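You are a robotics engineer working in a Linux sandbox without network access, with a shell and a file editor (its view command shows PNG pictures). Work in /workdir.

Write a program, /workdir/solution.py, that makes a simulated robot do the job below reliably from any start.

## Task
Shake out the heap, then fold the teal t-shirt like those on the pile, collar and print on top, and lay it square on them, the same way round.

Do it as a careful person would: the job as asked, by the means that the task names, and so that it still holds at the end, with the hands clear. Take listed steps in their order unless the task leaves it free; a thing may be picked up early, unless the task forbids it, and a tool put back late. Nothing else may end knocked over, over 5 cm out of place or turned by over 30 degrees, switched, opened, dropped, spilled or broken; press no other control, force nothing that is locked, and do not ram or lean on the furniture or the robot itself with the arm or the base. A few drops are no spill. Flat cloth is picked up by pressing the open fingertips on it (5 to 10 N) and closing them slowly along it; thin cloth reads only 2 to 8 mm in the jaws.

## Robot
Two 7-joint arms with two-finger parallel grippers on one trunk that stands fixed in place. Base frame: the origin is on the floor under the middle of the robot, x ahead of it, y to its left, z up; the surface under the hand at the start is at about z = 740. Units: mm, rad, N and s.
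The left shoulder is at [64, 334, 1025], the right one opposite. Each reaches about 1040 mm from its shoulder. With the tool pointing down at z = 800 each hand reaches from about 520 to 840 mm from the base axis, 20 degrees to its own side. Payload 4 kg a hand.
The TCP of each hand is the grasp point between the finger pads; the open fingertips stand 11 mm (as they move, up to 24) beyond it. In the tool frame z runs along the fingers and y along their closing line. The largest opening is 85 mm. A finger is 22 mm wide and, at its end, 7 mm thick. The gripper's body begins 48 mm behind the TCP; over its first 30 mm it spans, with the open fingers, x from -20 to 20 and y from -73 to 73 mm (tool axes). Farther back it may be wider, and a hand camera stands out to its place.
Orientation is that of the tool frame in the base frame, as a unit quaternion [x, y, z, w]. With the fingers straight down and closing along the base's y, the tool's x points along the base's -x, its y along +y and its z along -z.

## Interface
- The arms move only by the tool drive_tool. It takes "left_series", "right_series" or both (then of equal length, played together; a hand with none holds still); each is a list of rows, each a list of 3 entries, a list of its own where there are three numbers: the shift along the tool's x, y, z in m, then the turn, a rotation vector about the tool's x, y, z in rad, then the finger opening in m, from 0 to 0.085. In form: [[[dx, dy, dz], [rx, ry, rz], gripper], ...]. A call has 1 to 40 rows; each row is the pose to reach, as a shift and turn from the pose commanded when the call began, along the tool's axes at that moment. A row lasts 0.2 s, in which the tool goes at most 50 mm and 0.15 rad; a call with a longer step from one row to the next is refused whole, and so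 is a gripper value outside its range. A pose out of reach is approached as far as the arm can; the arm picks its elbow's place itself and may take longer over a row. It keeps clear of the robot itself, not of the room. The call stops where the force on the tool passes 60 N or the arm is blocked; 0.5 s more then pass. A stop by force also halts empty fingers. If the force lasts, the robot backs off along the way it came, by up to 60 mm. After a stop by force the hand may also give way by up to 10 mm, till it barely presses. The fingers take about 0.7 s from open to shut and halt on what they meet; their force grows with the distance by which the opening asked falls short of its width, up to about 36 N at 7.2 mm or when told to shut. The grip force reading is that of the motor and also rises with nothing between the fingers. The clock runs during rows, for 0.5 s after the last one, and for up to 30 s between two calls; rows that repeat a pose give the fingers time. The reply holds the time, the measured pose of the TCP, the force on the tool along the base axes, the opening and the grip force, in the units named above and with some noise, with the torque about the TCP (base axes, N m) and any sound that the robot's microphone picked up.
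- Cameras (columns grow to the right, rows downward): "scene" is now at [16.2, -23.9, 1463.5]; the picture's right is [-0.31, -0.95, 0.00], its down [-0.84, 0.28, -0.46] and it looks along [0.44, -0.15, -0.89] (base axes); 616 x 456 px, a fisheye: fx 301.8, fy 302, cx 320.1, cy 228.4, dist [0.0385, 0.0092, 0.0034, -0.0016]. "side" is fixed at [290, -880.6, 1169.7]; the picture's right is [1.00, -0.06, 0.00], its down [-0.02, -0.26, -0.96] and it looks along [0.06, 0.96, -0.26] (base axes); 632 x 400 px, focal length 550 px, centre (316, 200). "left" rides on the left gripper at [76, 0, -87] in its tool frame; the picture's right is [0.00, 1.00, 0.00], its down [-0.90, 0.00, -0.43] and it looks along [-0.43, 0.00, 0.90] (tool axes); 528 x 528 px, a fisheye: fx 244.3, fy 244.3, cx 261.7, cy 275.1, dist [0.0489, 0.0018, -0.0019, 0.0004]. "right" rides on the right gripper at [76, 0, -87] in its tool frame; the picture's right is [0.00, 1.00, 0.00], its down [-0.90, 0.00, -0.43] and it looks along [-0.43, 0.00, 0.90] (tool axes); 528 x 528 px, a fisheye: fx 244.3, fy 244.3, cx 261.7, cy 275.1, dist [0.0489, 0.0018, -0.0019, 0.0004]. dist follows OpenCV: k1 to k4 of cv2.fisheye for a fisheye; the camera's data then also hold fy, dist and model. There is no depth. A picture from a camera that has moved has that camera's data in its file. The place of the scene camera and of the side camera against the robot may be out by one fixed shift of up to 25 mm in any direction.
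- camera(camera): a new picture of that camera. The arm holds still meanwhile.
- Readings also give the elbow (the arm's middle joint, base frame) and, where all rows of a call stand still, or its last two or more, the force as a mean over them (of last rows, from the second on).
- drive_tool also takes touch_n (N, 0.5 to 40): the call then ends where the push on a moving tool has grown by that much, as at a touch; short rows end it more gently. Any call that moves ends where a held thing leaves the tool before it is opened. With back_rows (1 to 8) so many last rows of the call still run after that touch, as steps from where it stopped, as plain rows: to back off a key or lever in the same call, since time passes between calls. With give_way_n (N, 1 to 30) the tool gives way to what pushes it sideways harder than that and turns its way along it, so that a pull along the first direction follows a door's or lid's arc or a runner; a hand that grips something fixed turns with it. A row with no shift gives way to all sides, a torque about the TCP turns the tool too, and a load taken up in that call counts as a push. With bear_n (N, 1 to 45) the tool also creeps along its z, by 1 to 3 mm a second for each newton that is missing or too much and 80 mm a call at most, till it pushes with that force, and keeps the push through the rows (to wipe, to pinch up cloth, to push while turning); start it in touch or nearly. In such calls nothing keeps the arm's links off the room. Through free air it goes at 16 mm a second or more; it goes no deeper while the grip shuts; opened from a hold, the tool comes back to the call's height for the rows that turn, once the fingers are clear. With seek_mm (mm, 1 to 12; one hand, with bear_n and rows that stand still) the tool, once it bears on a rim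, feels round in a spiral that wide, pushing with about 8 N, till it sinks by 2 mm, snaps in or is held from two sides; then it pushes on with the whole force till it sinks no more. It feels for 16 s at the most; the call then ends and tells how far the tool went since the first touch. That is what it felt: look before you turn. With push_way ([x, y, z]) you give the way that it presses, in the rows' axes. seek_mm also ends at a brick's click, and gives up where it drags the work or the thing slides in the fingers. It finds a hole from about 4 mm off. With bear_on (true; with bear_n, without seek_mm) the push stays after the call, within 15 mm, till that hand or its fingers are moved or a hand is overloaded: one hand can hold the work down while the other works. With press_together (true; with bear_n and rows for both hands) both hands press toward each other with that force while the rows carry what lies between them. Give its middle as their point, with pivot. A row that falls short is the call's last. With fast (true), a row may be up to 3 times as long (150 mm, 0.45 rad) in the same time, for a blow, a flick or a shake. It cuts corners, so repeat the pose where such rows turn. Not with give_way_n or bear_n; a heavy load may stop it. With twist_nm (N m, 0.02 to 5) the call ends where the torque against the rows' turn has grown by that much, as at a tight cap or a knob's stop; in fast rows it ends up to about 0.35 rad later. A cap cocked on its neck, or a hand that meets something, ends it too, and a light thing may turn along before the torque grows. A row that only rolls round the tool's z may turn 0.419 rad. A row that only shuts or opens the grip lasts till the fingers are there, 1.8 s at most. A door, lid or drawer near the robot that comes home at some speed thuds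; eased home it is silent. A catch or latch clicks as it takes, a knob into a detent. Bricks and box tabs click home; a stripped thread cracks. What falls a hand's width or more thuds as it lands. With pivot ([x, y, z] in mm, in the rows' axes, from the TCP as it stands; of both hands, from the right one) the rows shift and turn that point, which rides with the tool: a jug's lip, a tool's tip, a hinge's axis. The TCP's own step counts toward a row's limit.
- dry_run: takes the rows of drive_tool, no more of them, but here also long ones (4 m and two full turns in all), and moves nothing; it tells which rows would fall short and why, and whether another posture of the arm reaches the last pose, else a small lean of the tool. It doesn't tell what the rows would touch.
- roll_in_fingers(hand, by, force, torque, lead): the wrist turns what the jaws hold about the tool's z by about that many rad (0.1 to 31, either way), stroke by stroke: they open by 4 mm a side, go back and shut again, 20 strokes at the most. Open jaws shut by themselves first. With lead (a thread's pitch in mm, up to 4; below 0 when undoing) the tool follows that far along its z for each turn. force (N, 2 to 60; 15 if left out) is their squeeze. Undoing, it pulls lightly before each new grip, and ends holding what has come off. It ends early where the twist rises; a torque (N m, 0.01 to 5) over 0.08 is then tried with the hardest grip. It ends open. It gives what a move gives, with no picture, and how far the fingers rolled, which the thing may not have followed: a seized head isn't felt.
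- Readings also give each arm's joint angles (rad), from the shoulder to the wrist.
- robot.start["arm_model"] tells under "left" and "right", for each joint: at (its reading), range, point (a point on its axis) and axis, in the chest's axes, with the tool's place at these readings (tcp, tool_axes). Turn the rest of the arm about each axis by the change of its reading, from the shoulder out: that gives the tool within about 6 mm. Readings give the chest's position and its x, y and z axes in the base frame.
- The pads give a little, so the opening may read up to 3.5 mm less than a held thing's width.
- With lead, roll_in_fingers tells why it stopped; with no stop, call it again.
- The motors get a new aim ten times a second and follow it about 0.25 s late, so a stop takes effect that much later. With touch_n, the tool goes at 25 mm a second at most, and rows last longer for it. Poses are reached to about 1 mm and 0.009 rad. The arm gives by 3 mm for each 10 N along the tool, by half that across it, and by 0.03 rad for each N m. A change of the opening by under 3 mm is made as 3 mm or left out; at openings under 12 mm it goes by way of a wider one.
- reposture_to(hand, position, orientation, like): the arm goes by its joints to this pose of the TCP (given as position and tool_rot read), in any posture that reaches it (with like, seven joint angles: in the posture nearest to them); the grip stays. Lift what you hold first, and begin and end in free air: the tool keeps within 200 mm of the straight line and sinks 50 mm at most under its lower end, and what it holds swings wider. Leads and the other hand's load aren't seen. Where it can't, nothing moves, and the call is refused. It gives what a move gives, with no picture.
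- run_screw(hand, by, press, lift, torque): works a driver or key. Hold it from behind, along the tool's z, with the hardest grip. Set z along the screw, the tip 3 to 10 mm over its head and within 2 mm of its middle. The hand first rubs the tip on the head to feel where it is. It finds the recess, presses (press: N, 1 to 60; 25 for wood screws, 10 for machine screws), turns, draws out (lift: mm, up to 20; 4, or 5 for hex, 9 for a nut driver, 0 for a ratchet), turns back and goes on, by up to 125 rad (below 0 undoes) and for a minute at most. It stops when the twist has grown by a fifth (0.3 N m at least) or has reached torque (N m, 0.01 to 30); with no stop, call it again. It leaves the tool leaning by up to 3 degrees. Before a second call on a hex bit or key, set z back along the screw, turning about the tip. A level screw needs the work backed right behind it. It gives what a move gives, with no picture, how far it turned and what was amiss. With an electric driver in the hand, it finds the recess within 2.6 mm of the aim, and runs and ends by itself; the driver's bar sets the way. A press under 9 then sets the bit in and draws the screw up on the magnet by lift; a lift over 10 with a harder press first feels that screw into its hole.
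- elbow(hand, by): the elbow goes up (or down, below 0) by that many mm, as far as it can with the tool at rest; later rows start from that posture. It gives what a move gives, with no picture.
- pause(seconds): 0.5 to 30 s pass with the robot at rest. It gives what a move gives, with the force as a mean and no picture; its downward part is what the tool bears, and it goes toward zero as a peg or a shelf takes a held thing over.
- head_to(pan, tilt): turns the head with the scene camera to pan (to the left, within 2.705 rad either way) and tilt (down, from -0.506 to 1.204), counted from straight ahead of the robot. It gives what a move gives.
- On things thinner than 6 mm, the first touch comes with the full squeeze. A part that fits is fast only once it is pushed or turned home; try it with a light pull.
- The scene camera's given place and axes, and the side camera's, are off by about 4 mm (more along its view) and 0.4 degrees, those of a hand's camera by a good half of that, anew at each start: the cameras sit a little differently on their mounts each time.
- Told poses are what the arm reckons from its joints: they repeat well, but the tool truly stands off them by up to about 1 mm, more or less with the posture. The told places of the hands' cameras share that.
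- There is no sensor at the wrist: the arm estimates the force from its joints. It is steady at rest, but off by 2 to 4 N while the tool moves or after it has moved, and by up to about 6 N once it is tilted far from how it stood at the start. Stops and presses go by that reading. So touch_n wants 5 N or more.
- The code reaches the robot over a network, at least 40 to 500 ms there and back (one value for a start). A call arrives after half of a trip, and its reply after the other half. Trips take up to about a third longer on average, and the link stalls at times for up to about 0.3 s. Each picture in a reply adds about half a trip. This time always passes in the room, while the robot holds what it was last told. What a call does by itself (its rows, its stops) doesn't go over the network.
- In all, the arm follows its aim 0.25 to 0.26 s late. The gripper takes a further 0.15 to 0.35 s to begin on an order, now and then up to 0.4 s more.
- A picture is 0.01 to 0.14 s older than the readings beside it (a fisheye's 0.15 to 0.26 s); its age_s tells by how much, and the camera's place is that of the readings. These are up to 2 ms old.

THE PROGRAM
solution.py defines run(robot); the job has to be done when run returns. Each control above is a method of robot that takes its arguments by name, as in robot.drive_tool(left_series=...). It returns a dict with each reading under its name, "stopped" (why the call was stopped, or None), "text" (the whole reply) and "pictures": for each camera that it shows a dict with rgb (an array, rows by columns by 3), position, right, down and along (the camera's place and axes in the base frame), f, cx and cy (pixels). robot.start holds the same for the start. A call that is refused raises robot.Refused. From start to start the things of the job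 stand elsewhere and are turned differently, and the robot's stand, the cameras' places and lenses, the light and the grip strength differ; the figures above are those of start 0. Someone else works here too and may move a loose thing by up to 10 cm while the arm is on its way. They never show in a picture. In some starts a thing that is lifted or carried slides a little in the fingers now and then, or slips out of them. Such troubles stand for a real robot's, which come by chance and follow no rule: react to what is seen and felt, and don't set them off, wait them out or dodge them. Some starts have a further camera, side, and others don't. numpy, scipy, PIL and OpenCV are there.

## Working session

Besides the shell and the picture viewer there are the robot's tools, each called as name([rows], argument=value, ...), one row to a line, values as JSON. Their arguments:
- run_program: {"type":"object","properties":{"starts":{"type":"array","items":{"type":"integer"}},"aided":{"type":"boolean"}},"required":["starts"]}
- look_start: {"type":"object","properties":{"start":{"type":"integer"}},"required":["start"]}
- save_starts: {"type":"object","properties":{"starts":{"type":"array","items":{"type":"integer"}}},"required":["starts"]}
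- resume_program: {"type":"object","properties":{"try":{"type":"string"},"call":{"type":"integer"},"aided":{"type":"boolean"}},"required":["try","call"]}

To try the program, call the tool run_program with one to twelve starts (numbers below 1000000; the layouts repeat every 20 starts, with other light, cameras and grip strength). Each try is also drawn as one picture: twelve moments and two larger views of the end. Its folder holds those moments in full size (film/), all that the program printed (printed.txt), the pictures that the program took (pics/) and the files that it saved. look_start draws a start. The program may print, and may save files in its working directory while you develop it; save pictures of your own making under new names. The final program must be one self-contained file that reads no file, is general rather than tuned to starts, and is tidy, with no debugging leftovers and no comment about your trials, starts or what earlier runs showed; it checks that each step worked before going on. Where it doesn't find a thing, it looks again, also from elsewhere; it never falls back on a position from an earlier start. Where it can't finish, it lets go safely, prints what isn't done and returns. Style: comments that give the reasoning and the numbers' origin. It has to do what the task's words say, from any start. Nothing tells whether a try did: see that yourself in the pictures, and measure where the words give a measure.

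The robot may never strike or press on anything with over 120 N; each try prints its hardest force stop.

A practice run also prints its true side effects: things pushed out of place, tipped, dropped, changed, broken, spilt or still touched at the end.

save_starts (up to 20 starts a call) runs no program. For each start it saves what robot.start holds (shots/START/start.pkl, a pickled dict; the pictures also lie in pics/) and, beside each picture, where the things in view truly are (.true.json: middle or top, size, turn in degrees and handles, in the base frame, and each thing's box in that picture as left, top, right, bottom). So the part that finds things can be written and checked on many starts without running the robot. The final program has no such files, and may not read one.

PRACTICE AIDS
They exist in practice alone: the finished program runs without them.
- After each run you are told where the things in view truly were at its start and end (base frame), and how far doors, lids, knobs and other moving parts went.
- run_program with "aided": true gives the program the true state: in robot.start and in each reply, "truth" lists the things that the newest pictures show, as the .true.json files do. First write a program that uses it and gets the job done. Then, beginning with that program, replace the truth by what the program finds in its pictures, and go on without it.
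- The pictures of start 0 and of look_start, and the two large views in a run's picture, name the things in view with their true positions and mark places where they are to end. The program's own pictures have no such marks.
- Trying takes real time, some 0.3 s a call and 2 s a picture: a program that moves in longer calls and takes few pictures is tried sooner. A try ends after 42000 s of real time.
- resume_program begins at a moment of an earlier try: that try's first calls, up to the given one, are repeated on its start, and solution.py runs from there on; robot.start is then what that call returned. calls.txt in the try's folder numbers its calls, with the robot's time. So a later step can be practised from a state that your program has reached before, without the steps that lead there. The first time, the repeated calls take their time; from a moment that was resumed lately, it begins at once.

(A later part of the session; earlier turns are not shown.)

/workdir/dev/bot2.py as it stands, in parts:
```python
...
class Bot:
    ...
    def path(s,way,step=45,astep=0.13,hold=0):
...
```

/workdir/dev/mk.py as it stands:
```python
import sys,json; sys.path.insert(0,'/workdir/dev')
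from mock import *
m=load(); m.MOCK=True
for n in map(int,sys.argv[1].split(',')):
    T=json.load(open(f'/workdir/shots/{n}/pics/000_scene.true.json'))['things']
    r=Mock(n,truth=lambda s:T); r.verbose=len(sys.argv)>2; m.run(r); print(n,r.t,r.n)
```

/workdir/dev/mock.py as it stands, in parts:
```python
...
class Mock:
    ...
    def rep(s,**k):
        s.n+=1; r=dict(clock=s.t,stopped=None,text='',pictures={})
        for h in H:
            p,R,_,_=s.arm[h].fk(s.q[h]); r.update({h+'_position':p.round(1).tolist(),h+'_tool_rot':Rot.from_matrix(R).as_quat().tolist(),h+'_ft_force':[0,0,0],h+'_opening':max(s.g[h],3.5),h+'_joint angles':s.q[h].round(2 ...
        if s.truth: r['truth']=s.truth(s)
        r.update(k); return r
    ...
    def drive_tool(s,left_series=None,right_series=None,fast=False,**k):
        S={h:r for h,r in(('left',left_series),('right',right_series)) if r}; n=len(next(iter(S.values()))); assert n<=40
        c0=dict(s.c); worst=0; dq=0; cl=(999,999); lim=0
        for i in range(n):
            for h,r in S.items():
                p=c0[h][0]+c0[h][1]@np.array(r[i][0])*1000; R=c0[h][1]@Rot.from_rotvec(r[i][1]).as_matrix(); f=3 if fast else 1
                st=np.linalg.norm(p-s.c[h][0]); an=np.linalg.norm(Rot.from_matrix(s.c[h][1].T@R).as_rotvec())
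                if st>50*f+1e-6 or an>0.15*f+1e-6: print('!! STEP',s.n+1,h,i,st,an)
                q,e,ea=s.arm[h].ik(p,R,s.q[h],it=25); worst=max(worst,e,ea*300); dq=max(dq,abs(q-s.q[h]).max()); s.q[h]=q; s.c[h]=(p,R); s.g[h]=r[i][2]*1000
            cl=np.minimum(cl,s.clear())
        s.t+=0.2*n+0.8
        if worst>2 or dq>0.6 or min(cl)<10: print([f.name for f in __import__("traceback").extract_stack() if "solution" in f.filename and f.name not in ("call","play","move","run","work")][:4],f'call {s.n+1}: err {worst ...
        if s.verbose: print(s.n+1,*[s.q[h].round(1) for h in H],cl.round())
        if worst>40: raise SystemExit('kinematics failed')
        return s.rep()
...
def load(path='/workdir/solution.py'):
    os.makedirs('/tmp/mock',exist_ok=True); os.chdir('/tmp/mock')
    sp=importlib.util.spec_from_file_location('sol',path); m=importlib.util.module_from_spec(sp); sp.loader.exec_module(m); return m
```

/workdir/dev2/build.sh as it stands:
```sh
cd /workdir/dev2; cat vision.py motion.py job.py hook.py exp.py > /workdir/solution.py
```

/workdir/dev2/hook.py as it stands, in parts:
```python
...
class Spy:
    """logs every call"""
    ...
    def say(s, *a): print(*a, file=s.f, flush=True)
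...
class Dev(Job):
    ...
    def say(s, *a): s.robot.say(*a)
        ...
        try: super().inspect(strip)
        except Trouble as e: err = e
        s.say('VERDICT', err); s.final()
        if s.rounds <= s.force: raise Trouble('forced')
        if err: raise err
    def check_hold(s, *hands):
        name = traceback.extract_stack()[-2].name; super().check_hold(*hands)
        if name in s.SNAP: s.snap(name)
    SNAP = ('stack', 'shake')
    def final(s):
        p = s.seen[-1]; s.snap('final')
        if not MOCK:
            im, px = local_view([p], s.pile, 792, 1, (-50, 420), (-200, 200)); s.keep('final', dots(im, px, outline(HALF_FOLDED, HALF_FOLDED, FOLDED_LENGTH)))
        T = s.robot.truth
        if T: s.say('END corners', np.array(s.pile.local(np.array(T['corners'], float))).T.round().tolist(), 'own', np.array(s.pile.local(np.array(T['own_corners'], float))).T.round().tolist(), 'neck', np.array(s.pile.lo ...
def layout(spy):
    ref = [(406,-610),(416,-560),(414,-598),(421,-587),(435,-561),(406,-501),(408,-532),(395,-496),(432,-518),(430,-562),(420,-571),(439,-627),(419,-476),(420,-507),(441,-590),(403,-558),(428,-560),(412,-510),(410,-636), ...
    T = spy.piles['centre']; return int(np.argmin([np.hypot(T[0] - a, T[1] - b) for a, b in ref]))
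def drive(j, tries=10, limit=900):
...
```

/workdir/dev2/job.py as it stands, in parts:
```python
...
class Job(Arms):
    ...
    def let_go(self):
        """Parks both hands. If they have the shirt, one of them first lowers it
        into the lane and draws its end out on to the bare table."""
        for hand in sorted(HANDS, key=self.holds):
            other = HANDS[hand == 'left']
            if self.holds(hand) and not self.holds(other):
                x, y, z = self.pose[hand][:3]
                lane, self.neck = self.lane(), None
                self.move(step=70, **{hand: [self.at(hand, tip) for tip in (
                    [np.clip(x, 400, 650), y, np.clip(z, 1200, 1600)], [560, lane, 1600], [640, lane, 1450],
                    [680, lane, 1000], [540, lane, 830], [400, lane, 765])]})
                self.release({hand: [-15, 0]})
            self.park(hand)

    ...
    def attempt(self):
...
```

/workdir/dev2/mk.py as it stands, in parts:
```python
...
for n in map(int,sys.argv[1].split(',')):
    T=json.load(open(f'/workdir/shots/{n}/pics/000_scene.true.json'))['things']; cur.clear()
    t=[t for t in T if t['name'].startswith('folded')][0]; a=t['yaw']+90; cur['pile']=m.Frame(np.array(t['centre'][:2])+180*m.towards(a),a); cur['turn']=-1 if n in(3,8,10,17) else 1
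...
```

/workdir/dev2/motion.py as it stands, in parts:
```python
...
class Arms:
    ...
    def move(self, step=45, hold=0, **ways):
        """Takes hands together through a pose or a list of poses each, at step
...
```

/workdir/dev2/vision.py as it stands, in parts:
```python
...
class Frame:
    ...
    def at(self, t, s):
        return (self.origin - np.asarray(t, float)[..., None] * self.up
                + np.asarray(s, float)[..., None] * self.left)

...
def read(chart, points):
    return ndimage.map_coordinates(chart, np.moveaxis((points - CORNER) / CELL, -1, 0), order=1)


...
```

```bash
cd /workdir/dev2 && for k in 1 2 3 4 5 6 7 8 9 10 11 12 13 14 15; do python3 mk.py 11 fail$k | grep -v "fold_side'\] call"; done 2>&1 | cut -c1-220
```

```text
== layout 11 fail1
trouble shaking out injected in take_up/take_up/take_end/pinch
['drive', 'attempt', 'shake_out', 'take_lowest'] call 35: err 0 dq 0.62 clear [560. 244.] [-0.5  1.4 -1.4  1.3 -0.3  1.  -1.4] [ 0.2  0.1 -0.   0.6 -0.   0.6  0. ]
['drive', 'attempt', 'shake_out', 'lay_by_sleeves'] call 53: err 0 dq 0.61 clear [440. 244.] [ 0.3  0.2 -0.   0.6 -0.   1.7  1.6] [-0.3  0.2 -0.   0.6 -0.   1.8  1.6]
['drive', 'attempt', 'shake_out', 'lay_by_hem'] call 64: err 0 dq 0.63 clear [282. 238.] [ 0.5  0.1  0.   0.6 -0.   1.4  1.2] [-0.   0.   0.   0.6 -0.   1.5  1.2]
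done at attempt 2
11 219 112 checks 16
== layout 11 fail2
['drive', 'attempt', 'shake_out', 'take_lowest'] call 18: err 0 dq 0.62 clear [560. 244.] [-0.5  1.4 -1.4  1.3 -0.3  1.  -1.4] [ 0.2  0.1 -0.   0.6 -0.   0.6  0. ]
trouble shaking out injected in take_lowest/shake
['drive', 'attempt', 'let_go', 'park'] call 21: err 13 dq 0.52 clear [381. 232.] [-0.3  0.2 -0.   1.6  0.   1.4 -0. ] [ 0.2  0.1 -0.   0.6 -0.   0.6  0. ]
['drive', 'attempt', 'shake_out', 'take_lowest'] call 37: err 0 dq 0.62 clear [560. 244.] [-0.5  1.4 -1.4  1.3 -0.3  1.  -1.4] [ 0.2  0.1 -0.   0.6 -0.   0.6  0. ]
['drive', 'attempt', 'shake_out', 'lay_by_sleeves'] call 55: err 0 dq 0.61 clear [440. 244.] [ 0.3  0.2 -0.   0.6 -0.   1.7  1.6] [-0.3  0.2 -0.   0.6 -0.   1.8  1.6]
['drive', 'attempt', 'shake_out', 'lay_by_hem'] call 66: err 0 dq 0.63 clear [282. 238.] [ 0.5  0.1  0.   0.6 -0.   1.4  1.2] [-0.   0.   0.   0.6 -0.   1.5  1.2]
done at attempt 2
11 226 114 checks 17
== layout 11 fail3
['drive', 'attempt', 'shake_out', 'take_lowest'] call 18: err 0 dq 0.62 clear [560. 244.] [-0.5  1.4 -1.4  1.3 -0.3  1.  -1.4] [ 0.2  0.1 -0.   0.6 -0.   0.6  0. ]
trouble shaking out injected in take_lowest
['drive', 'attempt', 'let_go', 'park'] call 25: err 14 dq 0.63 clear [324. 184.] [-0.1  0.2  0.2  1.6 -0.   1.4  0. ] [ 0.2  0.1 -0.   0.6 -0.   0.6  0. ]
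['drive', 'attempt', 'shake_out', 'take_lowest'] call 41: err 0 dq 0.62 clear [560. 244.] [-0.5  1.4 -1.4  1.3 -0.3  1.  -1.4] [ 0.2  0.1 -0.   0.6 -0.   0.6  0. ]
['drive', 'attempt', 'shake_out', 'lay_by_sleeves'] call 59: err 0 dq 0.61 clear [440. 244.] [ 0.3  0.2 -0.   0.6 -0.   1.7  1.6] [-0.3  0.2 -0.   0.6 -0.   1.8  1.6]
['drive', 'attempt', 'shake_out', 'lay_by_hem'] call 70: err 0 dq 0.63 clear [282. 238.] [ 0.5  0.1  0.   0.6 -0.   1.4  1.2] [-0.   0.   0.   0.6 -0.   1.5  1.2]
done at attempt 2
11 233 118 checks 18
== layout 11 fail4
['drive', 'attempt', 'shake_out', 'take_lowest'] call 18: err 0 dq 0.62 clear [560. 244.] [-0.5  1.4 -1.4  1.3 -0.3  1.  -1.4] [ 0.2  0.1 -0.   0.6 -0.   0.6  0. ]
trouble shaking out injected in take_lowest
['drive', 'attempt', 'shake_out', 'take_lowest'] call 43: err 0 dq 0.62 clear [560. 244.] [-0.5  1.4 -1.4  1.3 -0.4  1.  -1.4] [ 0.2  0.1 -0.   0.6 -0.   0.6  0. ]
['drive', 'attempt', 'shake_out', 'lay_by_sleeves'] call 61: err 0 dq 0.61 clear [440. 244.] [ 0.3  0.2 -0.   0.6 -0.   1.7  1.6] [-0.3  0.2 -0.   0.6 -0.   1.8  1.6]
['drive', 'attempt', 'shake_out', 'lay_by_hem'] call 72: err 0 dq 0.63 clear [282. 238.] [ 0.5  0.1  0.   0.6 -0.   1.4  1.2] [-0.   0.   0.   0.6 -0.   1.5  1.2]
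done at attempt 2
11 236 120 checks 19
== layout 11 fail5
['drive', 'attempt', 'shake_out', 'take_lowest'] call 18: err 0 dq 0.62 clear [560. 244.] [-0.5  1.4 -1.4  1.3 -0.3  1.  -1.4] [ 0.2  0.1 -0.   0.6 -0.   0.6  0. ]
trouble shaking out injected in trail/trail
['drive', 'attempt', 'shake_out', 'take_lowest'] call 45: err 0 dq 0.62 clear [560. 244.] [-0.5  1.4 -1.4  1.3 -0.4  1.  -1.4] [ 0.2  0.1 -0.   0.6 -0.   0.6  0. ]
['drive', 'attempt', 'shake_out', 'lay_by_sleeves'] call 63: err 0 dq 0.61 clear [440. 244.] [ 0.3  0.2 -0.   0.6 -0.   1.7  1.6] [-0.3  0.2 -0.   0.6 -0.   1.8  1.6]
['drive', 'attempt', 'shake_out', 'lay_by_hem'] call 74: err 0 dq 0.63 clear [282. 238.] [ 0.5  0.1  0.   0.6 -0.   1.4  1.2] [-0.   0.   0.   0.6 -0.   1.5  1.2]
done at attempt 2
11 242 122 checks 20
== layout 11 fail6
['drive', 'attempt', 'shake_out', 'take_lowest'] call 18: err 0 dq 0.62 clear [560. 244.] [-0.5  1.4 -1.4  1.3 -0.3  1.  -1.4] [ 0.2  0.1 -0.   0.6 -0.   0.6  0. ]
trouble shaking out injected in take_trailing/pinch
['drive', 'attempt', 'shake_out', 'take_lowest'] call 53: err 0 dq 0.62 clear [560. 244.] [-0.5  1.4 -1.4  1.3 -0.3  1.  -1.4] [ 0.2  0.1 -0.   0.6 -0.   0.6  0. ]
['drive', 'attempt', 'shake_out', 'lay_by_sleeves'] call 71: err 0 dq 0.61 clear [440. 244.] [ 0.3  0.2 -0.   0.6 -0.   1.7  1.6] [-0.3  0.2 -0.   0.6 -0.   1.8  1.6]
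['drive', 'attempt', 'shake_out', 'lay_by_hem'] call 82: err 0 dq 0.63 clear [282. 238.] [ 0.5  0.1  0.   0.6 -0.   1.4  1.2] [-0.   0.   0.   0.6 -0.   1.5  1.2]
done at attempt 2
11 253 130 checks 21
== layout 11 fail7
['drive', 'attempt', 'shake_out', 'take_lowest'] call 18: err 0 dq 0.62 clear [560. 244.] [-0.5  1.4 -1.4  1.3 -0.3  1.  -1.4] [ 0.2  0.1 -0.   0.6 -0.   0.6  0. ]
['drive', 'attempt', 'shake_out', 'lay_by_sleeves'] call 36: err 0 dq 0.61 clear [440. 244.] [ 0.3  0.2 -0.   0.6 -0.   1.7  1.6] [-0.3  0.2 -0.   0.6 -0.   1.8  1.6]
trouble shaking out injected in lay_by_sleeves/shake
['drive', 'attempt', 'shake_out', 'take_lowest'] call 56: err 0 dq 0.62 clear [560. 244.] [-0.5  1.4 -1.4  1.3 -0.3  1.  -1.4] [ 0.2  0.1 -0.   0.6 -0.   0.6  0. ]
['drive', 'attempt', 'shake_out', 'lay_by_sleeves'] call 74: err 0 dq 0.61 clear [440. 244.] [ 0.3  0.2 -0.   0.6 -0.   1.7  1.6] [-0.3  0.2 -0.   0.6 -0.   1.8  1.6]
['drive', 'attempt', 'shake_out', 'lay_by_hem'] call 85: err 0 dq 0.63 clear [282. 238.] [ 0.5  0.1  0.   0.6 -0.   1.4  1.2] [-0.   0.   0.   0.6 -0.   1.5  1.2]
done at attempt 2
11 259 133 checks 22
== layout 11 fail8
['drive', 'attempt', 'shake_out', 'take_lowest'] call 18: err 0 dq 0.62 clear [560. 244.] [-0.5  1.4 -1.4  1.3 -0.3  1.  -1.4] [ 0.2  0.1 -0.   0.6 -0.   0.6  0. ]
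['drive', 'attempt', 'shake_out', 'lay_by_sleeves'] call 36: err 0 dq 0.61 clear [440. 244.] [ 0.3  0.2 -0.   0.6 -0.   1.7  1.6] [-0.3  0.2 -0.   0.6 -0.   1.8  1.6]
trouble shaking out injected in take_hem/pinch
['drive', 'attempt', 'shake_out', 'take_lowest'] call 65: err 0 dq 0.62 clear [560. 244.] [-0.5  1.4 -1.4  1.3 -0.3  1.  -1.4] [ 0.2  0.1 -0.   0.6 -0.   0.6  0. ]
['drive', 'attempt', 'shake_out', 'lay_by_sleeves'] call 83: err 0 dq 0.61 clear [440. 244.] [ 0.3  0.2 -0.   0.6 -0.   1.7  1.6] [-0.3  0.2 -0.   0.6 -0.   1.8  1.6]
['drive', 'attempt', 'shake_out', 'lay_by_hem'] call 94: err 0 dq 0.63 clear [282. 238.] [ 0.5  0.1  0.   0.6 -0.   1.4  1.2] [-0.   0.   0.   0.6 -0.   1.5  1.2]
done at attempt 2
11 276 142 checks 23
== layout 11 fail9
['drive', 'attempt', 'shake_out', 'take_lowest'] call 18: err 0 dq 0.62 clear [560. 244.] [-0.5  1.4 -1.4  1.3 -0.3  1.  -1.4] [ 0.2  0.1 -0.   0.6 -0.   0.6  0. ]
['drive', 'attempt', 'shake_out', 'lay_by_sleeves'] call 36: err 0 dq 0.61 clear [440. 244.] [ 0.3  0.2 -0.   0.6 -0.   1.7  1.6] [-0.3  0.2 -0.   0.6 -0.   1.8  1.6]
['drive', 'attempt', 'shake_out', 'lay_by_hem'] call 47: err 0 dq 0.63 clear [282. 238.] [ 0.5  0.1  0.   0.6 -0.   1.4  1.2] [-0.   0.   0.   0.6 -0.   1.5  1.2]
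trouble shaking out injected in lay_by_hem/shake
['drive', 'attempt', 'shake_out', 'take_lowest'] call 66: err 0 dq 0.62 clear [560. 244.] [-0.5  1.4 -1.4  1.3 -0.3  1.  -1.4] [ 0.2  0.1 -0.   0.6 -0.   0.6  0. ]
['drive', 'attempt', 'shake_out', 'lay_by_sleeves'] call 84: err 0 dq 0.61 clear [440. 244.] [ 0.3  0.2 -0.   0.6 -0.   1.7  1.6] [-0.3  0.2 -0.   0.6 -0.   1.8  1.6]
['drive', 'attempt', 'shake_out', 'lay_by_hem'] call 95: err 0 dq 0.63 clear [282. 238.] [ 0.5  0.1  0.   0.6 -0.   1.4  1.2] [-0.   0.   0.   0.6 -0.   1.5  1.2]
done at attempt 2
11 279 143 checks 24
== layout 11 fail10
['drive', 'attempt', 'shake_out', 'take_lowest'] call 18: err 0 dq 0.62 clear [560. 244.] [-0.5  1.4 -1.4  1.3 -0.3  1.  -1.4] [ 0.2  0.1 -0.   0.6 -0.   0.6  0. ]
['drive', 'attempt', 'shake_out', 'lay_by_sleeves'] call 36: err 0 dq 0.61 clear [440. 244.] [ 0.3  0.2 -0.   0.6 -0.   1.7  1.6] [-0.3  0.2 -0.   0.6 -0.   1.8  1.6]
['drive', 'attempt', 'shake_out', 'lay_by_hem'] call 47: err 0 dq 0.63 clear [282. 238.] [ 0.5  0.1  0.   0.6 -0.   1.4  1.2] [-0.   0.   0.   0.6 -0.   1.5  1.2]
trouble shaking out injected in lay_by_hem
['drive', 'attempt', 'shake_out', 'take_lowest'] call 67: err 0 dq 0.62 clear [560. 244.] [-0.5  1.4 -1.4  1.3 -0.3  1.  -1.4] [ 0.2  0.1 -0.   0.6 -0.   0.6  0. ]
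['drive', 'attempt', 'shake_out', 'lay_by_sleeves'] call 85: err 0 dq 0.61 clear [440. 244.] [ 0.3  0.2 -0.   0.6 -0.   1.7  1.6] [-0.3  0.2 -0.   0.6 -0.   1.8  1.6]
['drive', 'attempt', 'shake_out', 'lay_by_hem'] call 96: err 0 dq 0.63 clear [282. 238.] [ 0.5  0.1  0.   0.6 -0.   1.4  1.2] [-0.   0.   0.   0.6 -0.   1.5  1.2]
done at attempt 2
11 283 144 checks 25
== layout 11 fail11
['drive', 'attempt', 'shake_out', 'take_lowest'] call 18: err 0 dq 0.62 clear [560. 244.] [-0.5  1.4 -1.4  1.3 -0.3  1.  -1.4] [ 0.2  0.1 -0.   0.6 -0.   0.6  0. ]
['drive', 'attempt', 'shake_out', 'lay_by_sleeves'] call 36: err 0 dq 0.61 clear [440. 244.] [ 0.3  0.2 -0.   0.6 -0.   1.7  1.6] [-0.3  0.2 -0.   0.6 -0.   1.8  1.6]
['drive', 'attempt', 'shake_out', 'lay_by_hem'] call 47: err 0 dq 0.63 clear [282. 238.] [ 0.5  0.1  0.   0.6 -0.   1.4  1.2] [-0.   0.   0.   0.6 -0.   1.5  1.2]
trouble folding injected in fold_side/tuck/pinch
['drive', 'attempt', 'shake_out', 'take_lowest'] call 78: err 0 dq 0.62 clear [560. 244.] [-0.5  1.4 -1.4  1.3 -0.3  1.  -1.4] [ 0.2  0.1 -0.   0.6 -0.   0.6  0. ]
['drive', 'attempt', 'shake_out', 'lay_by_sleeves'] call 96: err 0 dq 0.61 clear [440. 244.] [ 0.3  0.2 -0.   0.6 -0.   1.7  1.6] [-0.3  0.2 -0.   0.6 -0.   1.8  1.6]
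['drive', 'attempt', 'shake_out', 'lay_by_hem'] call 107: err 0 dq 0.63 clear [282. 238.] [ 0.5  0.1  0.   0.6 -0.   1.4  1.2] [-0.   0.   0.   0.6 -0.   1.5  1.2]
done at attempt 2
11 304 155 checks 26
== layout 11 fail12
['drive', 'attempt', 'shake_out', 'take_lowest'] call 18: err 0 dq 0.62 clear [560. 244.] [-0.5  1.4 -1.4  1.3 -0.3  1.  -1.4] [ 0.2  0.1 -0.   0.6 -0.   0.6  0. ]
['drive', 'attempt', 'shake_out', 'lay_by_sleeves'] call 36: err 0 dq 0.61 clear [440. 244.] [ 0.3  0.2 -0.   0.6 -0.   1.7  1.6] [-0.3  0.2 -0.   0.6 -0.   1.8  1.6]
['drive', 'attempt', 'shake_out', 'lay_by_hem'] call 47: err 0 dq 0.63 clear [282. 238.] [ 0.5  0.1  0.   0.6 -0.   1.4  1.2] [-0.   0.   0.   0.6 -0.   1.5  1.2]
trouble folding injected in fold_side/tuck/pinch
['drive', 'attempt', 'let_go', 'park'] call 74: err 0 dq 0.23 clear [  9. 111.] [ 0.   0.2  0.3  1.6 -0.1  1.4  0.1] [ 0.4  1.2  0.3  1.   0.   0.3 -0.5]
['drive', 'attempt', 'shake_out', 'take_lowest'] call 90: err 0 dq 0.62 clear [560. 244.] [-0.5  1.4 -1.4  1.3 -0.4  1.  -1.4] [ 0.2  0.1 -0.   0.6 -0.   0.6  0. ]
['drive', 'attempt', 'shake_out', 'lay_by_sleeves'] call 108: err 0 dq 0.61 clear [440. 244.] [ 0.3  0.2 -0.   0.6 -0.   1.7  1.6] [-0.3  0.2 -0.   0.6 -0.   1.8  1.6]
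['drive', 'attempt', 'shake_out', 'lay_by_hem'] call 119: err 0 dq 0.63 clear [282. 238.] [ 0.5  0.1  0.   0.6 -0.   1.4  1.2] [-0.   0.   0.   0.6 -0.   1.5  1.2]
done at attempt 2
11 325 167 checks 27
== layout 11 fail13
['drive', 'attempt', 'shake_out', 'take_lowest'] call 18: err 0 dq 0.62 clear [560. 244.] [-0.5  1.4 -1.4  1.3 -0.3  1.  -1.4] [ 0.2  0.1 -0.   0.6 -0.   0.6  0. ]
['drive', 'attempt', 'shake_out', 'lay_by_sleeves'] call 36: err 0 dq 0.61 clear [440. 244.] [ 0.3  0.2 -0.   0.6 -0.   1.7  1.6] [-0.3  0.2 -0.   0.6 -0.   1.8  1.6]
['drive', 'attempt', 'shake_out', 'lay_by_hem'] call 47: err 0 dq 0.63 clear [282. 238.] [ 0.5  0.1  0.   0.6 -0.   1.4  1.2] [-0.   0.   0.   0.6 -0.   1.5  1.2]
trouble laying on the pile injected in pinch
['drive', 'attempt', 'let_go'] call 89: err 28 dq 0.35 clear [408. 198.] [-0.   0.2  0.3  1.6 -0.   1.4  0. ] [ 0.8  0.6  0.3  2.  -0.3  0.5 -2.8]
['drive', 'attempt', 'shake_out', 'take_lowest'] call 104: err 0 dq 0.62 clear [560. 244.] [-0.5  1.4 -1.4  1.3 -0.4  1.  -1.4] [ 0.2  0.1 -0.   0.6 -0.   0.6  0. ]
['drive', 'attempt', 'shake_out', 'lay_by_sleeves'] call 122: err 0 dq 0.61 clear [440. 244.] [ 0.3  0.2 -0.   0.6 -0.   1.7  1.6] [-0.3  0.2 -0.   0.6 -0.   1.8  1.6]
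['drive', 'attempt', 'shake_out', 'lay_by_hem'] call 133: err 0 dq 0.63 clear [282. 238.] [ 0.5  0.1  0.   0.6 -0.   1.4  1.2] [-0.   0.   0.   0.6 -0.   1.5  1.2]
done at attempt 2
11 349 181 checks 28
== layout 11 fail14
['drive', 'attempt', 'shake_out', 'take_lowest'] call 18: err 0 dq 0.62 clear [560. 244.] [-0.5  1.4 -1.4  1.3 -0.3  1.  -1.4] [ 0.2  0.1 -0.   0.6 -0.   0.6  0. ]
['drive', 'attempt', 'shake_out', 'lay_by_sleeves'] call 36: err 0 dq 0.61 clear [440. 244.] [ 0.3  0.2 -0.   0.6 -0.   1.7  1.6] [-0.3  0.2 -0.   0.6 -0.   1.8  1.6]
['drive', 'attempt', 'shake_out', 'lay_by_hem'] call 47: err 0 dq 0.63 clear [282. 238.] [ 0.5  0.1  0.   0.6 -0.   1.4  1.2] [-0.   0.   0.   0.6 -0.   1.5  1.2]
trouble laying on the pile injected in 
['drive', 'attempt', 'shake_out', 'take_lowest'] call 105: err 0 dq 0.62 clear [560. 244.] [-0.5  1.4 -1.4  1.3 -0.4  1.  -1.4] [ 0.2  0.1 -0.   0.6 -0.   0.6  0. ]
['drive', 'attempt', 'shake_out', 'lay_by_sleeves'] call 123: err 0 dq 0.61 clear [440. 244.] [ 0.3  0.2 -0.   0.6 -0.   1.7  1.6] [-0.3  0.2 -0.   0.6 -0.   1.8  1.6]
['drive', 'attempt', 'shake_out', 'lay_by_hem'] call 134: err 0 dq 0.63 clear [282. 238.] [ 0.5  0.1  0.   0.6 -0.   1.4  1.2] [-0.   0.   0.   0.6 -0.   1.5  1.2]
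done at attempt 2
11 351 182 checks 29
== layout 11 fail15
['drive', 'attempt', 'shake_out', 'take_lowest'] call 18: err 0 dq 0.62 clear [560. 244.] [-0.5  1.4 -1.4  1.3 -0.3  1.  -1.4] [ 0.2  0.1 -0.   0.6 -0.   0.6  0. ]
['drive', 'attempt', 'shake_out', 'lay_by_sleeves'] call 36: err 0 dq 0.61 clear [440. 244.] [ 0.3  0.2 -0.   0.6 -0.   1.7  1.6] [-0.3  0.2 -0.   0.6 -0.   1.8  1.6]
['drive', 'attempt', 'shake_out', 'lay_by_hem'] call 47: err 0 dq 0.63 clear [282. 238.] [ 0.5  0.1  0.   0.6 -0.   1.4  1.2] [-0.   0.   0.   0.6 -0.   1.5  1.2]
trouble laying on the pile injected in 
['drive', 'attempt', 'shake_out', 'take_lowest'] call 108: err 0 dq 0.62 clear [560. 244.] [-0.5  1.4 -1.4  1.3 -0.4  1.  -1.4] [ 0.2  0.1 -0.   0.6 -0.   0.6  0. ]
['drive', 'attempt', 'shake_out', 'lay_by_sleeves'] call 126: err 0 dq 0.61 clear [440. 244.] [ 0.3  0.2 -0.   0.6 -0.   1.7  1.6] [-0.3  0.2 -0.   0.6 -0.   1.8  1.6]
['drive', 'attempt', 'shake_out', 'lay_by_hem'] call 137: err 0 dq 0.63 clear [282. 238.] [ 0.5  0.1  0.   0.6 -0.   1.4  1.2] [-0.   0.   0.   0.6 -0.   1.5  1.2]
done at attempt 2
11 364 185 checks 30
```

```bash
cd /workdir/dev2 && sed -i 's/dq>0.6 or/dq>0.66 or/; s/min(cl)<10/min(cl)<5/' ../dev/mock.py && python3 - <<'E'
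s=open('job.py').read()
s=s.replace("self.move(step=70, **{hand: [self.at(hand, tip) for tip in (","self.move(step=70, **{hand: [self.at(hand, tip, 0) for tip in (")
open('job.py','w').write(s)
E
sh build.sh; python3 mk.py 11 fail13; ls /workdir/runs/014_start60 /workdir/runs/014_start63 | head -70; grep -c . /workdir/runs/014_start60/log.txt; ls /workdir/runs/014_start60/film
```

```text
== layout 11 fail13
trouble laying on the pile injected in pinch
done at attempt 2
11 348 181 checks 28
/workdir/runs/014_start60:
calls.txt
film
film.png
log.txt
p005_right_begin.pkl
p007_right_begin.pkl
p009_right_take_end.pkl
p011_right_take_end.pkl
p013_right_take_end.pkl
p019_scene_shake.pkl
p021_left_take_lowest.pkl
p023_left_take_lowest.pkl
p029_scene_take_sleeve.pkl
p033_left_take_sleeve.pkl
p040_scene_shake.pkl
p045_left_take_hem.pkl
p046_right_take_hem.pkl
p052_scene_shake.pkl
p059_right_measure.pkl
p061_right_measure.pkl
p071_right_fold_side.pkl
p073_right_fold_side.pkl
p083_right_fold_side.pkl
p085_right_fold_side.pkl
p087_right_stack.pkl
p092_scene_stack.pkl
p095_scene_stack.pkl
p101_right_inspect.pkl
p102_scene_final.pkl
pics
printed.txt
solution.py
v01_A.png
v02_B.png
v03_C.png
v04_final.png

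/workdir/runs/014_start63:
calls.txt
film
film.png
log.txt
p005_right_begin.pkl
p007_right_begin.pkl
p009_right_take_end.pkl
p011_right_take_end.pkl
p013_right_take_end.pkl
p019_scene_shake.pkl
p021_left_take_lowest.pkl
p023_left_take_lowest.pkl
p029_scene_take_sleeve.pkl
p033_left_take_sleeve.pkl
p040_scene_shake.pkl
p045_left_take_hem.pkl
p046_right_take_hem.pkl
p052_scene_shake.pkl
p059_right_measure.pkl
p061_right_measure.pkl
p071_right_fold_side.pkl
p073_right_fold_side.pkl
p083_right_fold_side.pkl
p085_right_fold_side.pkl
p087_right_stack.pkl
p092_scene_stack.pkl
p094_scene_stack.pkl
p100_right_inspect.pkl
p101_scene_final.pkl
p102_scene_trouble.pkl
pics
261
00_0s.png
01_27s.png
02_47s.png
03_65s.png
04_85s.png
05_97s.png
06_114s.png
07_129s.png
08_157s.png
09_191s.png
10_213s.png
11_232s.png
```

```bash
cd /workdir/dev2 && cat > replay.py <<'E'
"""runs the program on the kinematic mock with the real pictures of an earlier run"""
import sys,glob,pickle,re,traceback,json,io,contextlib; sys.path.insert(0,'/workdir/dev')
from mock import *
import cv2
m=load(); m.MOCK=True
for d in sys.argv[1:]:
    d='/workdir/runs/'+d; n=int(d.split('start')[-1])%20
    Q={}; last=None
    for f in sorted(glob.glob(d+'/p*.pkl')):
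        g=pickle.load(open(f,'rb')); Q.setdefault((g[1],g[2].replace('take_sleeve','trail').replace('take_trailing','trail').replace('fold_side','measure')),[]).append(g[3])
    T=json.load(open(f'/workdir/shots/{n}/pics/000_scene.true.json'))['things']
    def pic(s,c):
        names=[f.name for f in traceback.extract_stack()]
        if 'snap' in names: return s.start['pictures'][c]
        for key,tag in (('inspect','inspect'),('stack','stack'),('measure','measure'),('begin','begin'),('take_end','take_end'),('take_lowest','take_lowest'),('trail','trail'),('take_trailing','trail'),('take_hem','take_hem')):
            if key in names:
                q=Q[c,tag]; return q.pop(0) if len(q)>1 else q[0]
    r=Mock(n,pic=pic,truth=lambda s:T); spy=m.Spy(r); j=m.Dev(spy)
    try:
        with contextlib.redirect_stdout(io.StringIO()): j.attempt()
        print(d[-11:],'ok')
    except m.Trouble as e: print(d[-11:],'TROUBLE',e)
    except KeyError as e: print(d[-11:],'no picture',e)
    if len(sys.argv)<4: print(''.join(l[:200] for l in open('log.txt') if re.match('LAY|VERD|SPAN',l)))
E
python3 replay.py 014_start60; python3 replay.py $(cd ../runs; ls -d 014_*)
```

```text
014_start60 ok
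SPAN 726 hem hand left
LAY A [ 898.9 -108.7] 1.2 True l [209. 293. 243. 243. 243. 201.] r [221. 267. 221. 223. 223. 223.] end [647. 647. 651.] print [158.   9. 166.]
LAY B [897.5  25.4] -1.1 True l [137. 133. 129. 121. 117. 113.] r [227. 331. 235. 237. 239. 241.] end [665. 671. 669.] print [162.   5. 170.]
LAY C [893.3   0.3] 0.6 True l [139. 139. 137. 137. 139. 137.] r [143. 135. 129. 127. 123. 125.] end [663. 675. 687.] print [162.   4. 172.]
VERDICT None

014_start60 ok
014_start63 TROUBLE the folded shirt is askew or pleated
014_start66 TROUBLE a side did not fold straight
014_start71 ok
014_start72 TROUBLE the folded shirt is askew or pleated
014_start73 ok
014_start74 ok
014_start75 no picture ('right', 'measure')
014_start76 ok
014_start77 ok
014_start78 ok
014_start79 ok
```

```bash
cd /workdir/dev2 && cat > exp.py <<'E'
def run(robot):
    spy = Spy(robot); j = Dev(spy); V = layout(spy)
    j.say('variant', V, 'nominal')
    drive(j, 1)
E
sed -i "s/    SNAP = ('stack', 'shake')/    SNAP = ('stack',)/" hook.py; sh build.sh; python3 mk.py 0
```

```text
== layout 0 nominal
done at attempt 1
0 187 94 checks 15
```

run_program(starts=[80,81,82,83,84,85,86,87,88,89,90,91], aided=true)

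```text
start 80: the program ran to its end; ended at 238 s after 98 calls; force stops 0; side effects: none; picture: runs/017_start80/film.png
truly, at the start (base frame, mm): teal t-shirt middle [393.0, -157.0, 784.0], its own corners (two of the hem, then the upper outer ends) [[487.0, -149.0, 744.0], [383.0, -176.0, 742.0], [474.0, -32.0, 752.0], [462.0, -217.0, 741.0]], the middle of its top edge [284.0, -126.0, 745.0], 12% lying open; folded teal t-shirt middle [406.0, -609.0, 769.0], turned -89.0 degrees; folded teal t-shirt middle [420.0, -606.0, 749.0], turned -90.0 degrees
truly, at the end (base frame, mm): teal t-shirt middle [382.0, -608.0, 794.0], its own corners (two of the hem, then the upper outer ends) [[499.0, -582.0, 794.0], [479.0, -692.0, 792.0], [484.0, -616.0, 797.0], [475.0, -601.0, 784.0]], the middle of its top edge [571.0, -591.0, 781.0], 29% lying open; folded teal t-shirt middle [406.0, -609.0, 769.0], turned -89.0 degrees; folded teal t-shirt middle [420.0, -606.0, 749.0], turned -90.0 degrees
truly, parts that move: light switch rocker turns from -7 (shut) to 7 (open) degrees: 7 at the start, 7 to 7 on the way, 7 at the end; second light switch rocker turns from -7 (shut) to 7 (open) degrees: 7 at the start, 7 to 7 on the way, 7 at the end; door lever turns from 0 (shut) to 40 (open) degrees: -0 at the start, -0 to -0 on the way, -0 at the end
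done at attempt 1

start 81: the program ran to its end; ended at 218 s after 98 calls; force stops 0; side effects: none; picture: runs/017_start81/film.png
truly, at the start (base frame, mm): teal t-shirt middle [393.0, -157.0, 784.0], its own corners (two of the hem, then the upper outer ends) [[487.0, -149.0, 744.0], [383.0, -176.0, 742.0], [474.0, -32.0, 752.0], [462.0, -217.0, 741.0]], the middle of its top edge [284.0, -126.0, 745.0], 12% lying open; folded teal t-shirt middle [416.0, -560.0, 769.0], turned -91.0 degrees; folded teal t-shirt middle [430.0, -560.0, 749.0], turned -92.0 degrees
truly, at the end (base frame, mm): teal t-shirt middle [394.0, -555.0, 794.0], its own corners (two of the hem, then the upper outer ends) [[532.0, -480.0, 793.0], [502.0, -625.0, 783.0], [475.0, -598.0, 791.0], [469.0, -500.0, 784.0]], the middle of its top edge [584.0, -545.0, 781.0], 30% lying open; folded teal t-shirt middle [416.0, -560.0, 769.0], turned -91.0 degrees; folded teal t-shirt middle [430.0, -560.0, 749.0], turned -92.0 degrees
truly, parts that move: light switch rocker turns from -7 (shut) to 7 (open) degrees: 7 at the start, 7 to 7 on the way, 7 at the end; second light switch rocker turns from -7 (shut) to 7 (open) degrees: 7 at the start, 7 to 7 on the way, 7 at the end; door lever turns from 0 (shut) to 40 (open) degrees: -0 at the start, -0 to -0 on the way, -0 at the end
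done at attempt 1

start 82: the program ran to its end; ended at 223 s after 98 calls; force stops 0; side effects: none; picture: runs/017_start82/film.png
truly, at the start (base frame, mm): teal t-shirt middle [393.0, -157.0, 784.0], its own corners (two of the hem, then the upper outer ends) [[487.0, -149.0, 744.0], [383.0, -176.0, 742.0], [474.0, -32.0, 752.0], [462.0, -217.0, 741.0]], the middle of its top edge [284.0, -126.0, 745.0], 12% lying open; folded teal t-shirt middle [414.0, -598.0, 769.0], turned -90.0 degrees; folded teal t-shirt middle [428.0, -595.0, 749.0], turned -91.0 degrees
truly, at the end (base frame, mm): teal t-shirt middle [390.0, -594.0, 795.0], its own corners (two of the hem, then the upper outer ends) [[506.0, -550.0, 791.0], [492.0, -650.0, 782.0], [481.0, -603.0, 789.0], [463.0, -575.0, 785.0]], the middle of its top edge [579.0, -591.0, 781.0], 29% lying open; folded teal t-shirt middle [414.0, -598.0, 769.0], turned -90.0 degrees; folded teal t-shirt middle [428.0, -595.0, 749.0], turned -91.0 degrees
truly, parts that move: light switch rocker turns from -7 (shut) to 7 (open) degrees: 7 at the start, 7 to 7 on the way, 7 at the end; second light switch rocker turns from -7 (shut) to 7 (open) degrees: 7 at the start, 7 to 7 on the way, 7 at the end; door lever turns from 0 (shut) to 40 (open) degrees: -0 at the start, -0 to -0 on the way, -0 at the end
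done at attempt 1

start 83: the program ran to its end; ended at 247 s after 98 calls; force stops 0; side effects: none; picture: runs/017_start83/film.png
truly, at the start (base frame, mm): teal t-shirt middle [377.0, -112.0, 784.0], its own corners (two of the hem, then the upper outer ends) [[283.0, -120.0, 744.0], [387.0, -94.0, 742.0], [297.0, -238.0, 752.0], [308.0, -53.0, 741.0]], the middle of its top edge [486.0, -144.0, 745.0], 12% lying open; folded teal t-shirt middle [421.0, -587.0, 769.0], turned -96.0 degrees
truly, at the end (base frame, mm): teal t-shirt middle [399.0, -585.0, 793.0], its own corners (two of the hem, then the upper outer ends) [[527.0, -563.0, 785.0], [499.0, -652.0, 789.0], [494.0, -602.0, 800.0], [492.0, -578.0, 788.0]], the middle of its top edge [587.0, -605.0, 781.0], 30% lying open; folded teal t-shirt middle [421.0, -587.0, 769.0], turned -96.0 degrees; folded teal t-shirt middle [435.0, -593.0, 749.0], turned -98.0 degrees
truly, parts that move: light switch rocker turns from -7 (shut) to 7 (open) degrees: 7 at the start, 7 to 7 on the way, 7 at the end; second light switch rocker turns from -7 (shut) to 7 (open) degrees: 7 at the start, 7 to 7 on the way, 7 at the end; door lever turns from 0 (shut) to 40 (open) degrees: -0 at the start, -0 to -0 on the way, -0 at the end
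done at attempt 1

start 84: the program ran to its end; ended at 214 s after 98 calls; force stops 0; side effects: none; picture: runs/017_start84/film.png
truly, at the start (base frame, mm): teal t-shirt middle [393.0, -157.0, 784.0], its own corners (two of the hem, then the upper outer ends) [[487.0, -149.0, 744.0], [383.0, -176.0, 742.0], [474.0, -32.0, 752.0], [462.0, -217.0, 741.0]], the middle of its top edge [284.0, -126.0, 745.0], 12% lying open; folded teal t-shirt middle [435.0, -561.0, 769.0], turned -100.0 degrees; folded teal t-shirt middle [448.0, -563.0, 749.0], turned -101.0 degrees
truly, at the end (base frame, mm): teal t-shirt middle [415.0, -552.0, 794.0], its own corners (two of the hem, then the upper outer ends) [[563.0, -493.0, 782.0], [515.0, -627.0, 790.0], [510.0, -561.0, 801.0], [496.0, -583.0, 792.0]], the middle of its top edge [600.0, -585.0, 781.0], 29% lying open; folded teal t-shirt middle [435.0, -561.0, 769.0], turned -100.0 degrees; folded teal t-shirt middle [448.0, -563.0, 749.0], turned -101.0 degrees
truly, parts that move: second light switch rocker turns from -7 (shut) to 7 (open) degrees: 7 at the start, 7 to 7 on the way, 7 at the end; door lever turns from 0 (shut) to 40 (open) degrees: -0 at the start, -0 to -0 on the way, -0 at the end; light switch rocker turns from -7 (shut) to 7 (open) degrees: 7 at the start, 7 to 7 on the way, 7 at the end
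done at attempt 1

start 85: the program ran to its end; ended at 219 s after 95 calls; force stops 0; side effects: none; picture: runs/017_start85/film.png
truly, at the start (base frame, mm): teal t-shirt middle [393.0, -157.0, 784.0], its own corners (two of the hem, then the upper outer ends) [[487.0, -149.0, 744.0], [383.0, -176.0, 742.0], [474.0, -32.0, 752.0], [462.0, -217.0, 741.0]], the middle of its top edge [284.0, -126.0, 745.0], 12% lying open; folded teal t-shirt middle [406.0, -501.0, 769.0], turned -84.0 degrees; folded teal t-shirt middle [418.0, -492.0, 749.0], turned -86.0 degrees
truly, at the end (base frame, mm): teal t-shirt middle [592.0, -54.0, 747.0], its own corners (two of the hem, then the upper outer ends) [[242.0, -8.0, 742.0], [226.0, -149.0, 743.0], [768.0, -16.0, 750.0], [786.0, -65.0, 741.0]], the middle of its top edge [896.0, -50.0, 742.0], 54% lying open; second light switch rocker middle [986.0, -13.0, 1193.0], turned to 7.0 degrees (shut -7.0, open 7.0); light switch rocker middle [986.0, 14.0, 1193.0], turned to 7.0 degrees (shut -7.0, open 7.0)
truly, parts that move: door lever turns from 0 (shut) to 40 (open) degrees: -0 at the start, -0 to -0 on the way, -0 at the end; light switch rocker turns from -7 (shut) to 7 (open) degrees: 7 at the start, 7 to 7 on the way, 7 at the end; second light switch rocker turns from -7 (shut) to 7 (open) degrees: 7 at the start, 7 to 7 on the way, 7 at the end
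trouble folding a side did not fold straight

start 86: the program ran to its end; ended at 256 s after 98 calls; force stops 0; side effects: none; picture: runs/017_start86/film.png
truly, at the start (base frame, mm): teal t-shirt middle [393.0, -157.0, 784.0], its own corners (two of the hem, then the upper outer ends) [[487.0, -149.0, 744.0], [383.0, -176.0, 742.0], [474.0, -32.0, 752.0], [462.0, -217.0, 741.0]], the middle of its top edge [284.0, -126.0, 745.0], 12% lying open; folded teal t-shirt middle [408.0, -533.0, 769.0], turned -86.0 degrees; folded teal t-shirt middle [421.0, -525.0, 749.0], turned -87.0 degrees
truly, at the end (base frame, mm): teal t-shirt middle [386.0, -528.0, 794.0], its own corners (two of the hem, then the upper outer ends) [[501.0, -464.0, 791.0], [507.0, -622.0, 792.0], [483.0, -514.0, 801.0], [486.0, -505.0, 790.0]], the middle of its top edge [573.0, -505.0, 781.0], 30% lying open; folded teal t-shirt middle [408.0, -533.0, 769.0], turned -86.0 degrees; folded teal t-shirt middle [420.0, -525.0, 749.0], turned -87.0 degrees
truly, parts that move: light switch rocker turns from -7 (shut) to 7 (open) degrees: 7 at the start, 7 to 7 on the way, 7 at the end; second light switch rocker turns from -7 (shut) to 7 (open) degrees: 7 at the start, 7 to 7 on the way, 7 at the end; door lever turns from 0 (shut) to 40 (open) degrees: -0 at the start, -0 to -0 on the way, -0 at the end
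done at attempt 1

start 87: the program ran to its end; ended at 213 s after 98 calls; force stops 0; side effects: none; picture: runs/017_start87/film.png
truly, at the start (base frame, mm): teal t-shirt middle [393.0, -157.0, 784.0], its own corners (two of the hem, then the upper outer ends) [[487.0, -149.0, 744.0], [383.0, -176.0, 742.0], [474.0, -32.0, 752.0], [462.0, -217.0, 741.0]], the middle of its top edge [284.0, -126.0, 745.0], 12% lying open; folded teal t-shirt middle [395.0, -496.0, 769.0], turned -89.0 degrees; folded teal t-shirt middle [408.0, -492.0, 749.0], turned -90.0 degrees
truly, at the end (base frame, mm): teal t-shirt middle [373.0, -488.0, 793.0], its own corners (two of the hem, then the upper outer ends) [[512.0, -367.0, 787.0], [481.0, -551.0, 784.0], [480.0, -496.0, 796.0], [451.0, -465.0, 784.0]], the middle of its top edge [564.0, -478.0, 781.0], 30% lying open; folded teal t-shirt middle [395.0, -496.0, 769.0], turned -89.0 degrees; folded teal t-shirt middle [408.0, -492.0, 749.0], turned -90.0 degrees
truly, parts that move: light switch rocker turns from -7 (shut) to 7 (open) degrees: 7 at the start, 7 to 7 on the way, 7 at the end; second light switch rocker turns from -7 (shut) to 7 (open) degrees: 7 at the start, 7 to 7 on the way, 7 at the end; door lever turns from 0 (shut) to 40 (open) degrees: -0 at the start, -0 to -0 on the way, -0 at the end
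done at attempt 1

start 88: the program ran to its end; ended at 220 s after 98 calls; force stops 0; side effects: none; picture: runs/017_start88/film.png
truly, at the start (base frame, mm): teal t-shirt middle [377.0, -112.0, 784.0], its own corners (two of the hem, then the upper outer ends) [[283.0, -120.0, 744.0], [387.0, -94.0, 742.0], [297.0, -238.0, 752.0], [308.0, -53.0, 741.0]], the middle of its top edge [486.0, -144.0, 745.0], 12% lying open; folded teal t-shirt middle [432.0, -518.0, 769.0], turned -91.0 degrees; folded teal t-shirt middle [447.0, -518.0, 749.0], turned -92.0 degrees
truly, at the end (base frame, mm): teal t-shirt middle [407.0, -516.0, 793.0], its own corners (two of the hem, then the upper outer ends) [[516.0, -435.0, 781.0], [511.0, -582.0, 788.0], [501.0, -549.0, 797.0], [496.0, -503.0, 785.0]], the middle of its top edge [601.0, -517.0, 781.0], 30% lying open; folded teal t-shirt middle [432.0, -518.0, 769.0], turned -91.0 degrees; folded teal t-shirt middle [447.0, -518.0, 749.0], turned -92.0 degrees
truly, parts that move: light switch rocker turns from -7 (shut) to 7 (open) degrees: 7 at the start, 7 to 7 on the way, 7 at the end; second light switch rocker turns from -7 (shut) to 7 (open) degrees: 7 at the start, 7 to 7 on the way, 7 at the end; door lever turns from 0 (shut) to 40 (open) degrees: -0 at the start, -0 to -0 on the way, -0 at the end
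done at attempt 1

start 89: the program ran to its end; ended at 237 s after 98 calls; force stops 0; side effects: none; picture: runs/017_start89/film.png
truly, at the start (base frame, mm): teal t-shirt middle [393.0, -157.0, 784.0], its own corners (two of the hem, then the upper outer ends) [[487.0, -149.0, 744.0], [383.0, -176.0, 742.0], [474.0, -32.0, 752.0], [462.0, -217.0, 741.0]], the middle of its top edge [284.0, -126.0, 745.0], 12% lying open; folded teal t-shirt middle [430.0, -562.0, 769.0], turned -82.0 degrees; folded teal t-shirt middle [441.0, -549.0, 749.0], turned -84.0 degrees
truly, at the end (base frame, mm): teal t-shirt middle [409.0, -566.0, 794.0], its own corners (two of the hem, then the upper outer ends) [[545.0, -481.0, 790.0], [518.0, -603.0, 806.0], [505.0, -579.0, 808.0], [524.0, -562.0, 799.0]], the middle of its top edge [592.0, -546.0, 781.0], 29% lying open; folded teal t-shirt middle [430.0, -562.0, 769.0], turned -82.0 degrees; folded teal t-shirt middle [441.0, -549.0, 749.0], turned -84.0 degrees
truly, parts that move: light switch rocker turns from -7 (shut) to 7 (open) degrees: 7 at the start, 7 to 7 on the way, 7 at the end; second light switch rocker turns from -7 (shut) to 7 (open) degrees: 7 at the start, 7 to 7 on the way, 7 at the end; door lever turns from 0 (shut) to 40 (open) degrees: -0 at the start, -0 to -0 on the way, -0 at the end
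done at attempt 1

start 90: the program ran to its end; ended at 246 s after 98 calls; force stops 0; side effects: none; picture: runs/017_start90/film.png
truly, at the start (base frame, mm): teal t-shirt middle [377.0, -112.0, 784.0], its own corners (two of the hem, then the upper outer ends) [[283.0, -120.0, 744.0], [387.0, -94.0, 742.0], [297.0, -238.0, 752.0], [308.0, -53.0, 741.0]], the middle of its top edge [486.0, -144.0, 745.0], 12% lying open; folded teal t-shirt middle [420.0, -571.0, 769.0], turned -100.0 degrees; folded teal t-shirt middle [433.0, -573.0, 749.0], turned -101.0 degrees
truly, at the end (base frame, mm): teal t-shirt middle [400.0, -564.0, 795.0], its own corners (two of the hem, then the upper outer ends) [[526.0, -520.0, 795.0], [497.0, -653.0, 800.0], [499.0, -590.0, 798.0], [494.0, -528.0, 791.0]], the middle of its top edge [581.0, -581.0, 781.0], 29% lying open; folded teal t-shirt middle [420.0, -571.0, 769.0], turned -100.0 degrees; folded teal t-shirt middle [433.0, -573.0, 749.0], turned -101.0 degrees
truly, parts that move: light switch rocker turns from -7 (shut) to 7 (open) degrees: 7 at the start, 7 to 7 on the way, 7 at the end; second light switch rocker turns from -7 (shut) to 7 (open) degrees: 7 at the start, 7 to 7 on the way, 7 at the end; door lever turns from 0 (shut) to 40 (open) degrees: -0 at the start, -0 to -0 on the way, -0 at the end
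done at attempt 1

start 91: the program ran to its end; ended at 261 s after 99 calls; force stops 0; side effects: none; picture: runs/017_start91/film.png
truly, at the start (base frame, mm): teal t-shirt middle [393.0, -157.0, 784.0], its own corners (two of the hem, then the upper outer ends) [[487.0, -149.0, 744.0], [383.0, -176.0, 742.0], [474.0, -32.0, 752.0], [462.0, -217.0, 741.0]], the middle of its top edge [284.0, -126.0, 745.0], 12% lying open; folded teal t-shirt middle [439.0, -627.0, 769.0], turned -105.0 degrees; folded teal t-shirt middle [450.0, -624.0, 749.0], turned -107.0 degrees
truly, at the end (base frame, mm): teal t-shirt middle [424.0, -613.0, 795.0], its own corners (two of the hem, then the upper outer ends) [[598.0, -576.0, 781.0], [507.0, -692.0, 796.0], [516.0, -666.0, 803.0], [521.0, -613.0, 791.0]], the middle of its top edge [601.0, -640.0, 781.0], 28% lying open; folded teal t-shirt middle [439.0, -627.0, 769.0], turned -105.0 degrees; folded teal t-shirt middle [450.0, -624.0, 749.0], turned -107.0 degrees
truly, parts that move: door lever turns from 0 (shut) to 40 (open) degrees: -0 at the start, -0 to -0 on the way, -0 at the end; light switch rocker turns from -7 (shut) to 7 (open) degrees: 7 at the start, 7 to 7 on the way, 7 at the end; second light switch rocker turns from -7 (shut) to 7 (open) degrees: 7 at the start, 7 to 7 on the way, 7 at the end
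done at attempt 1
```

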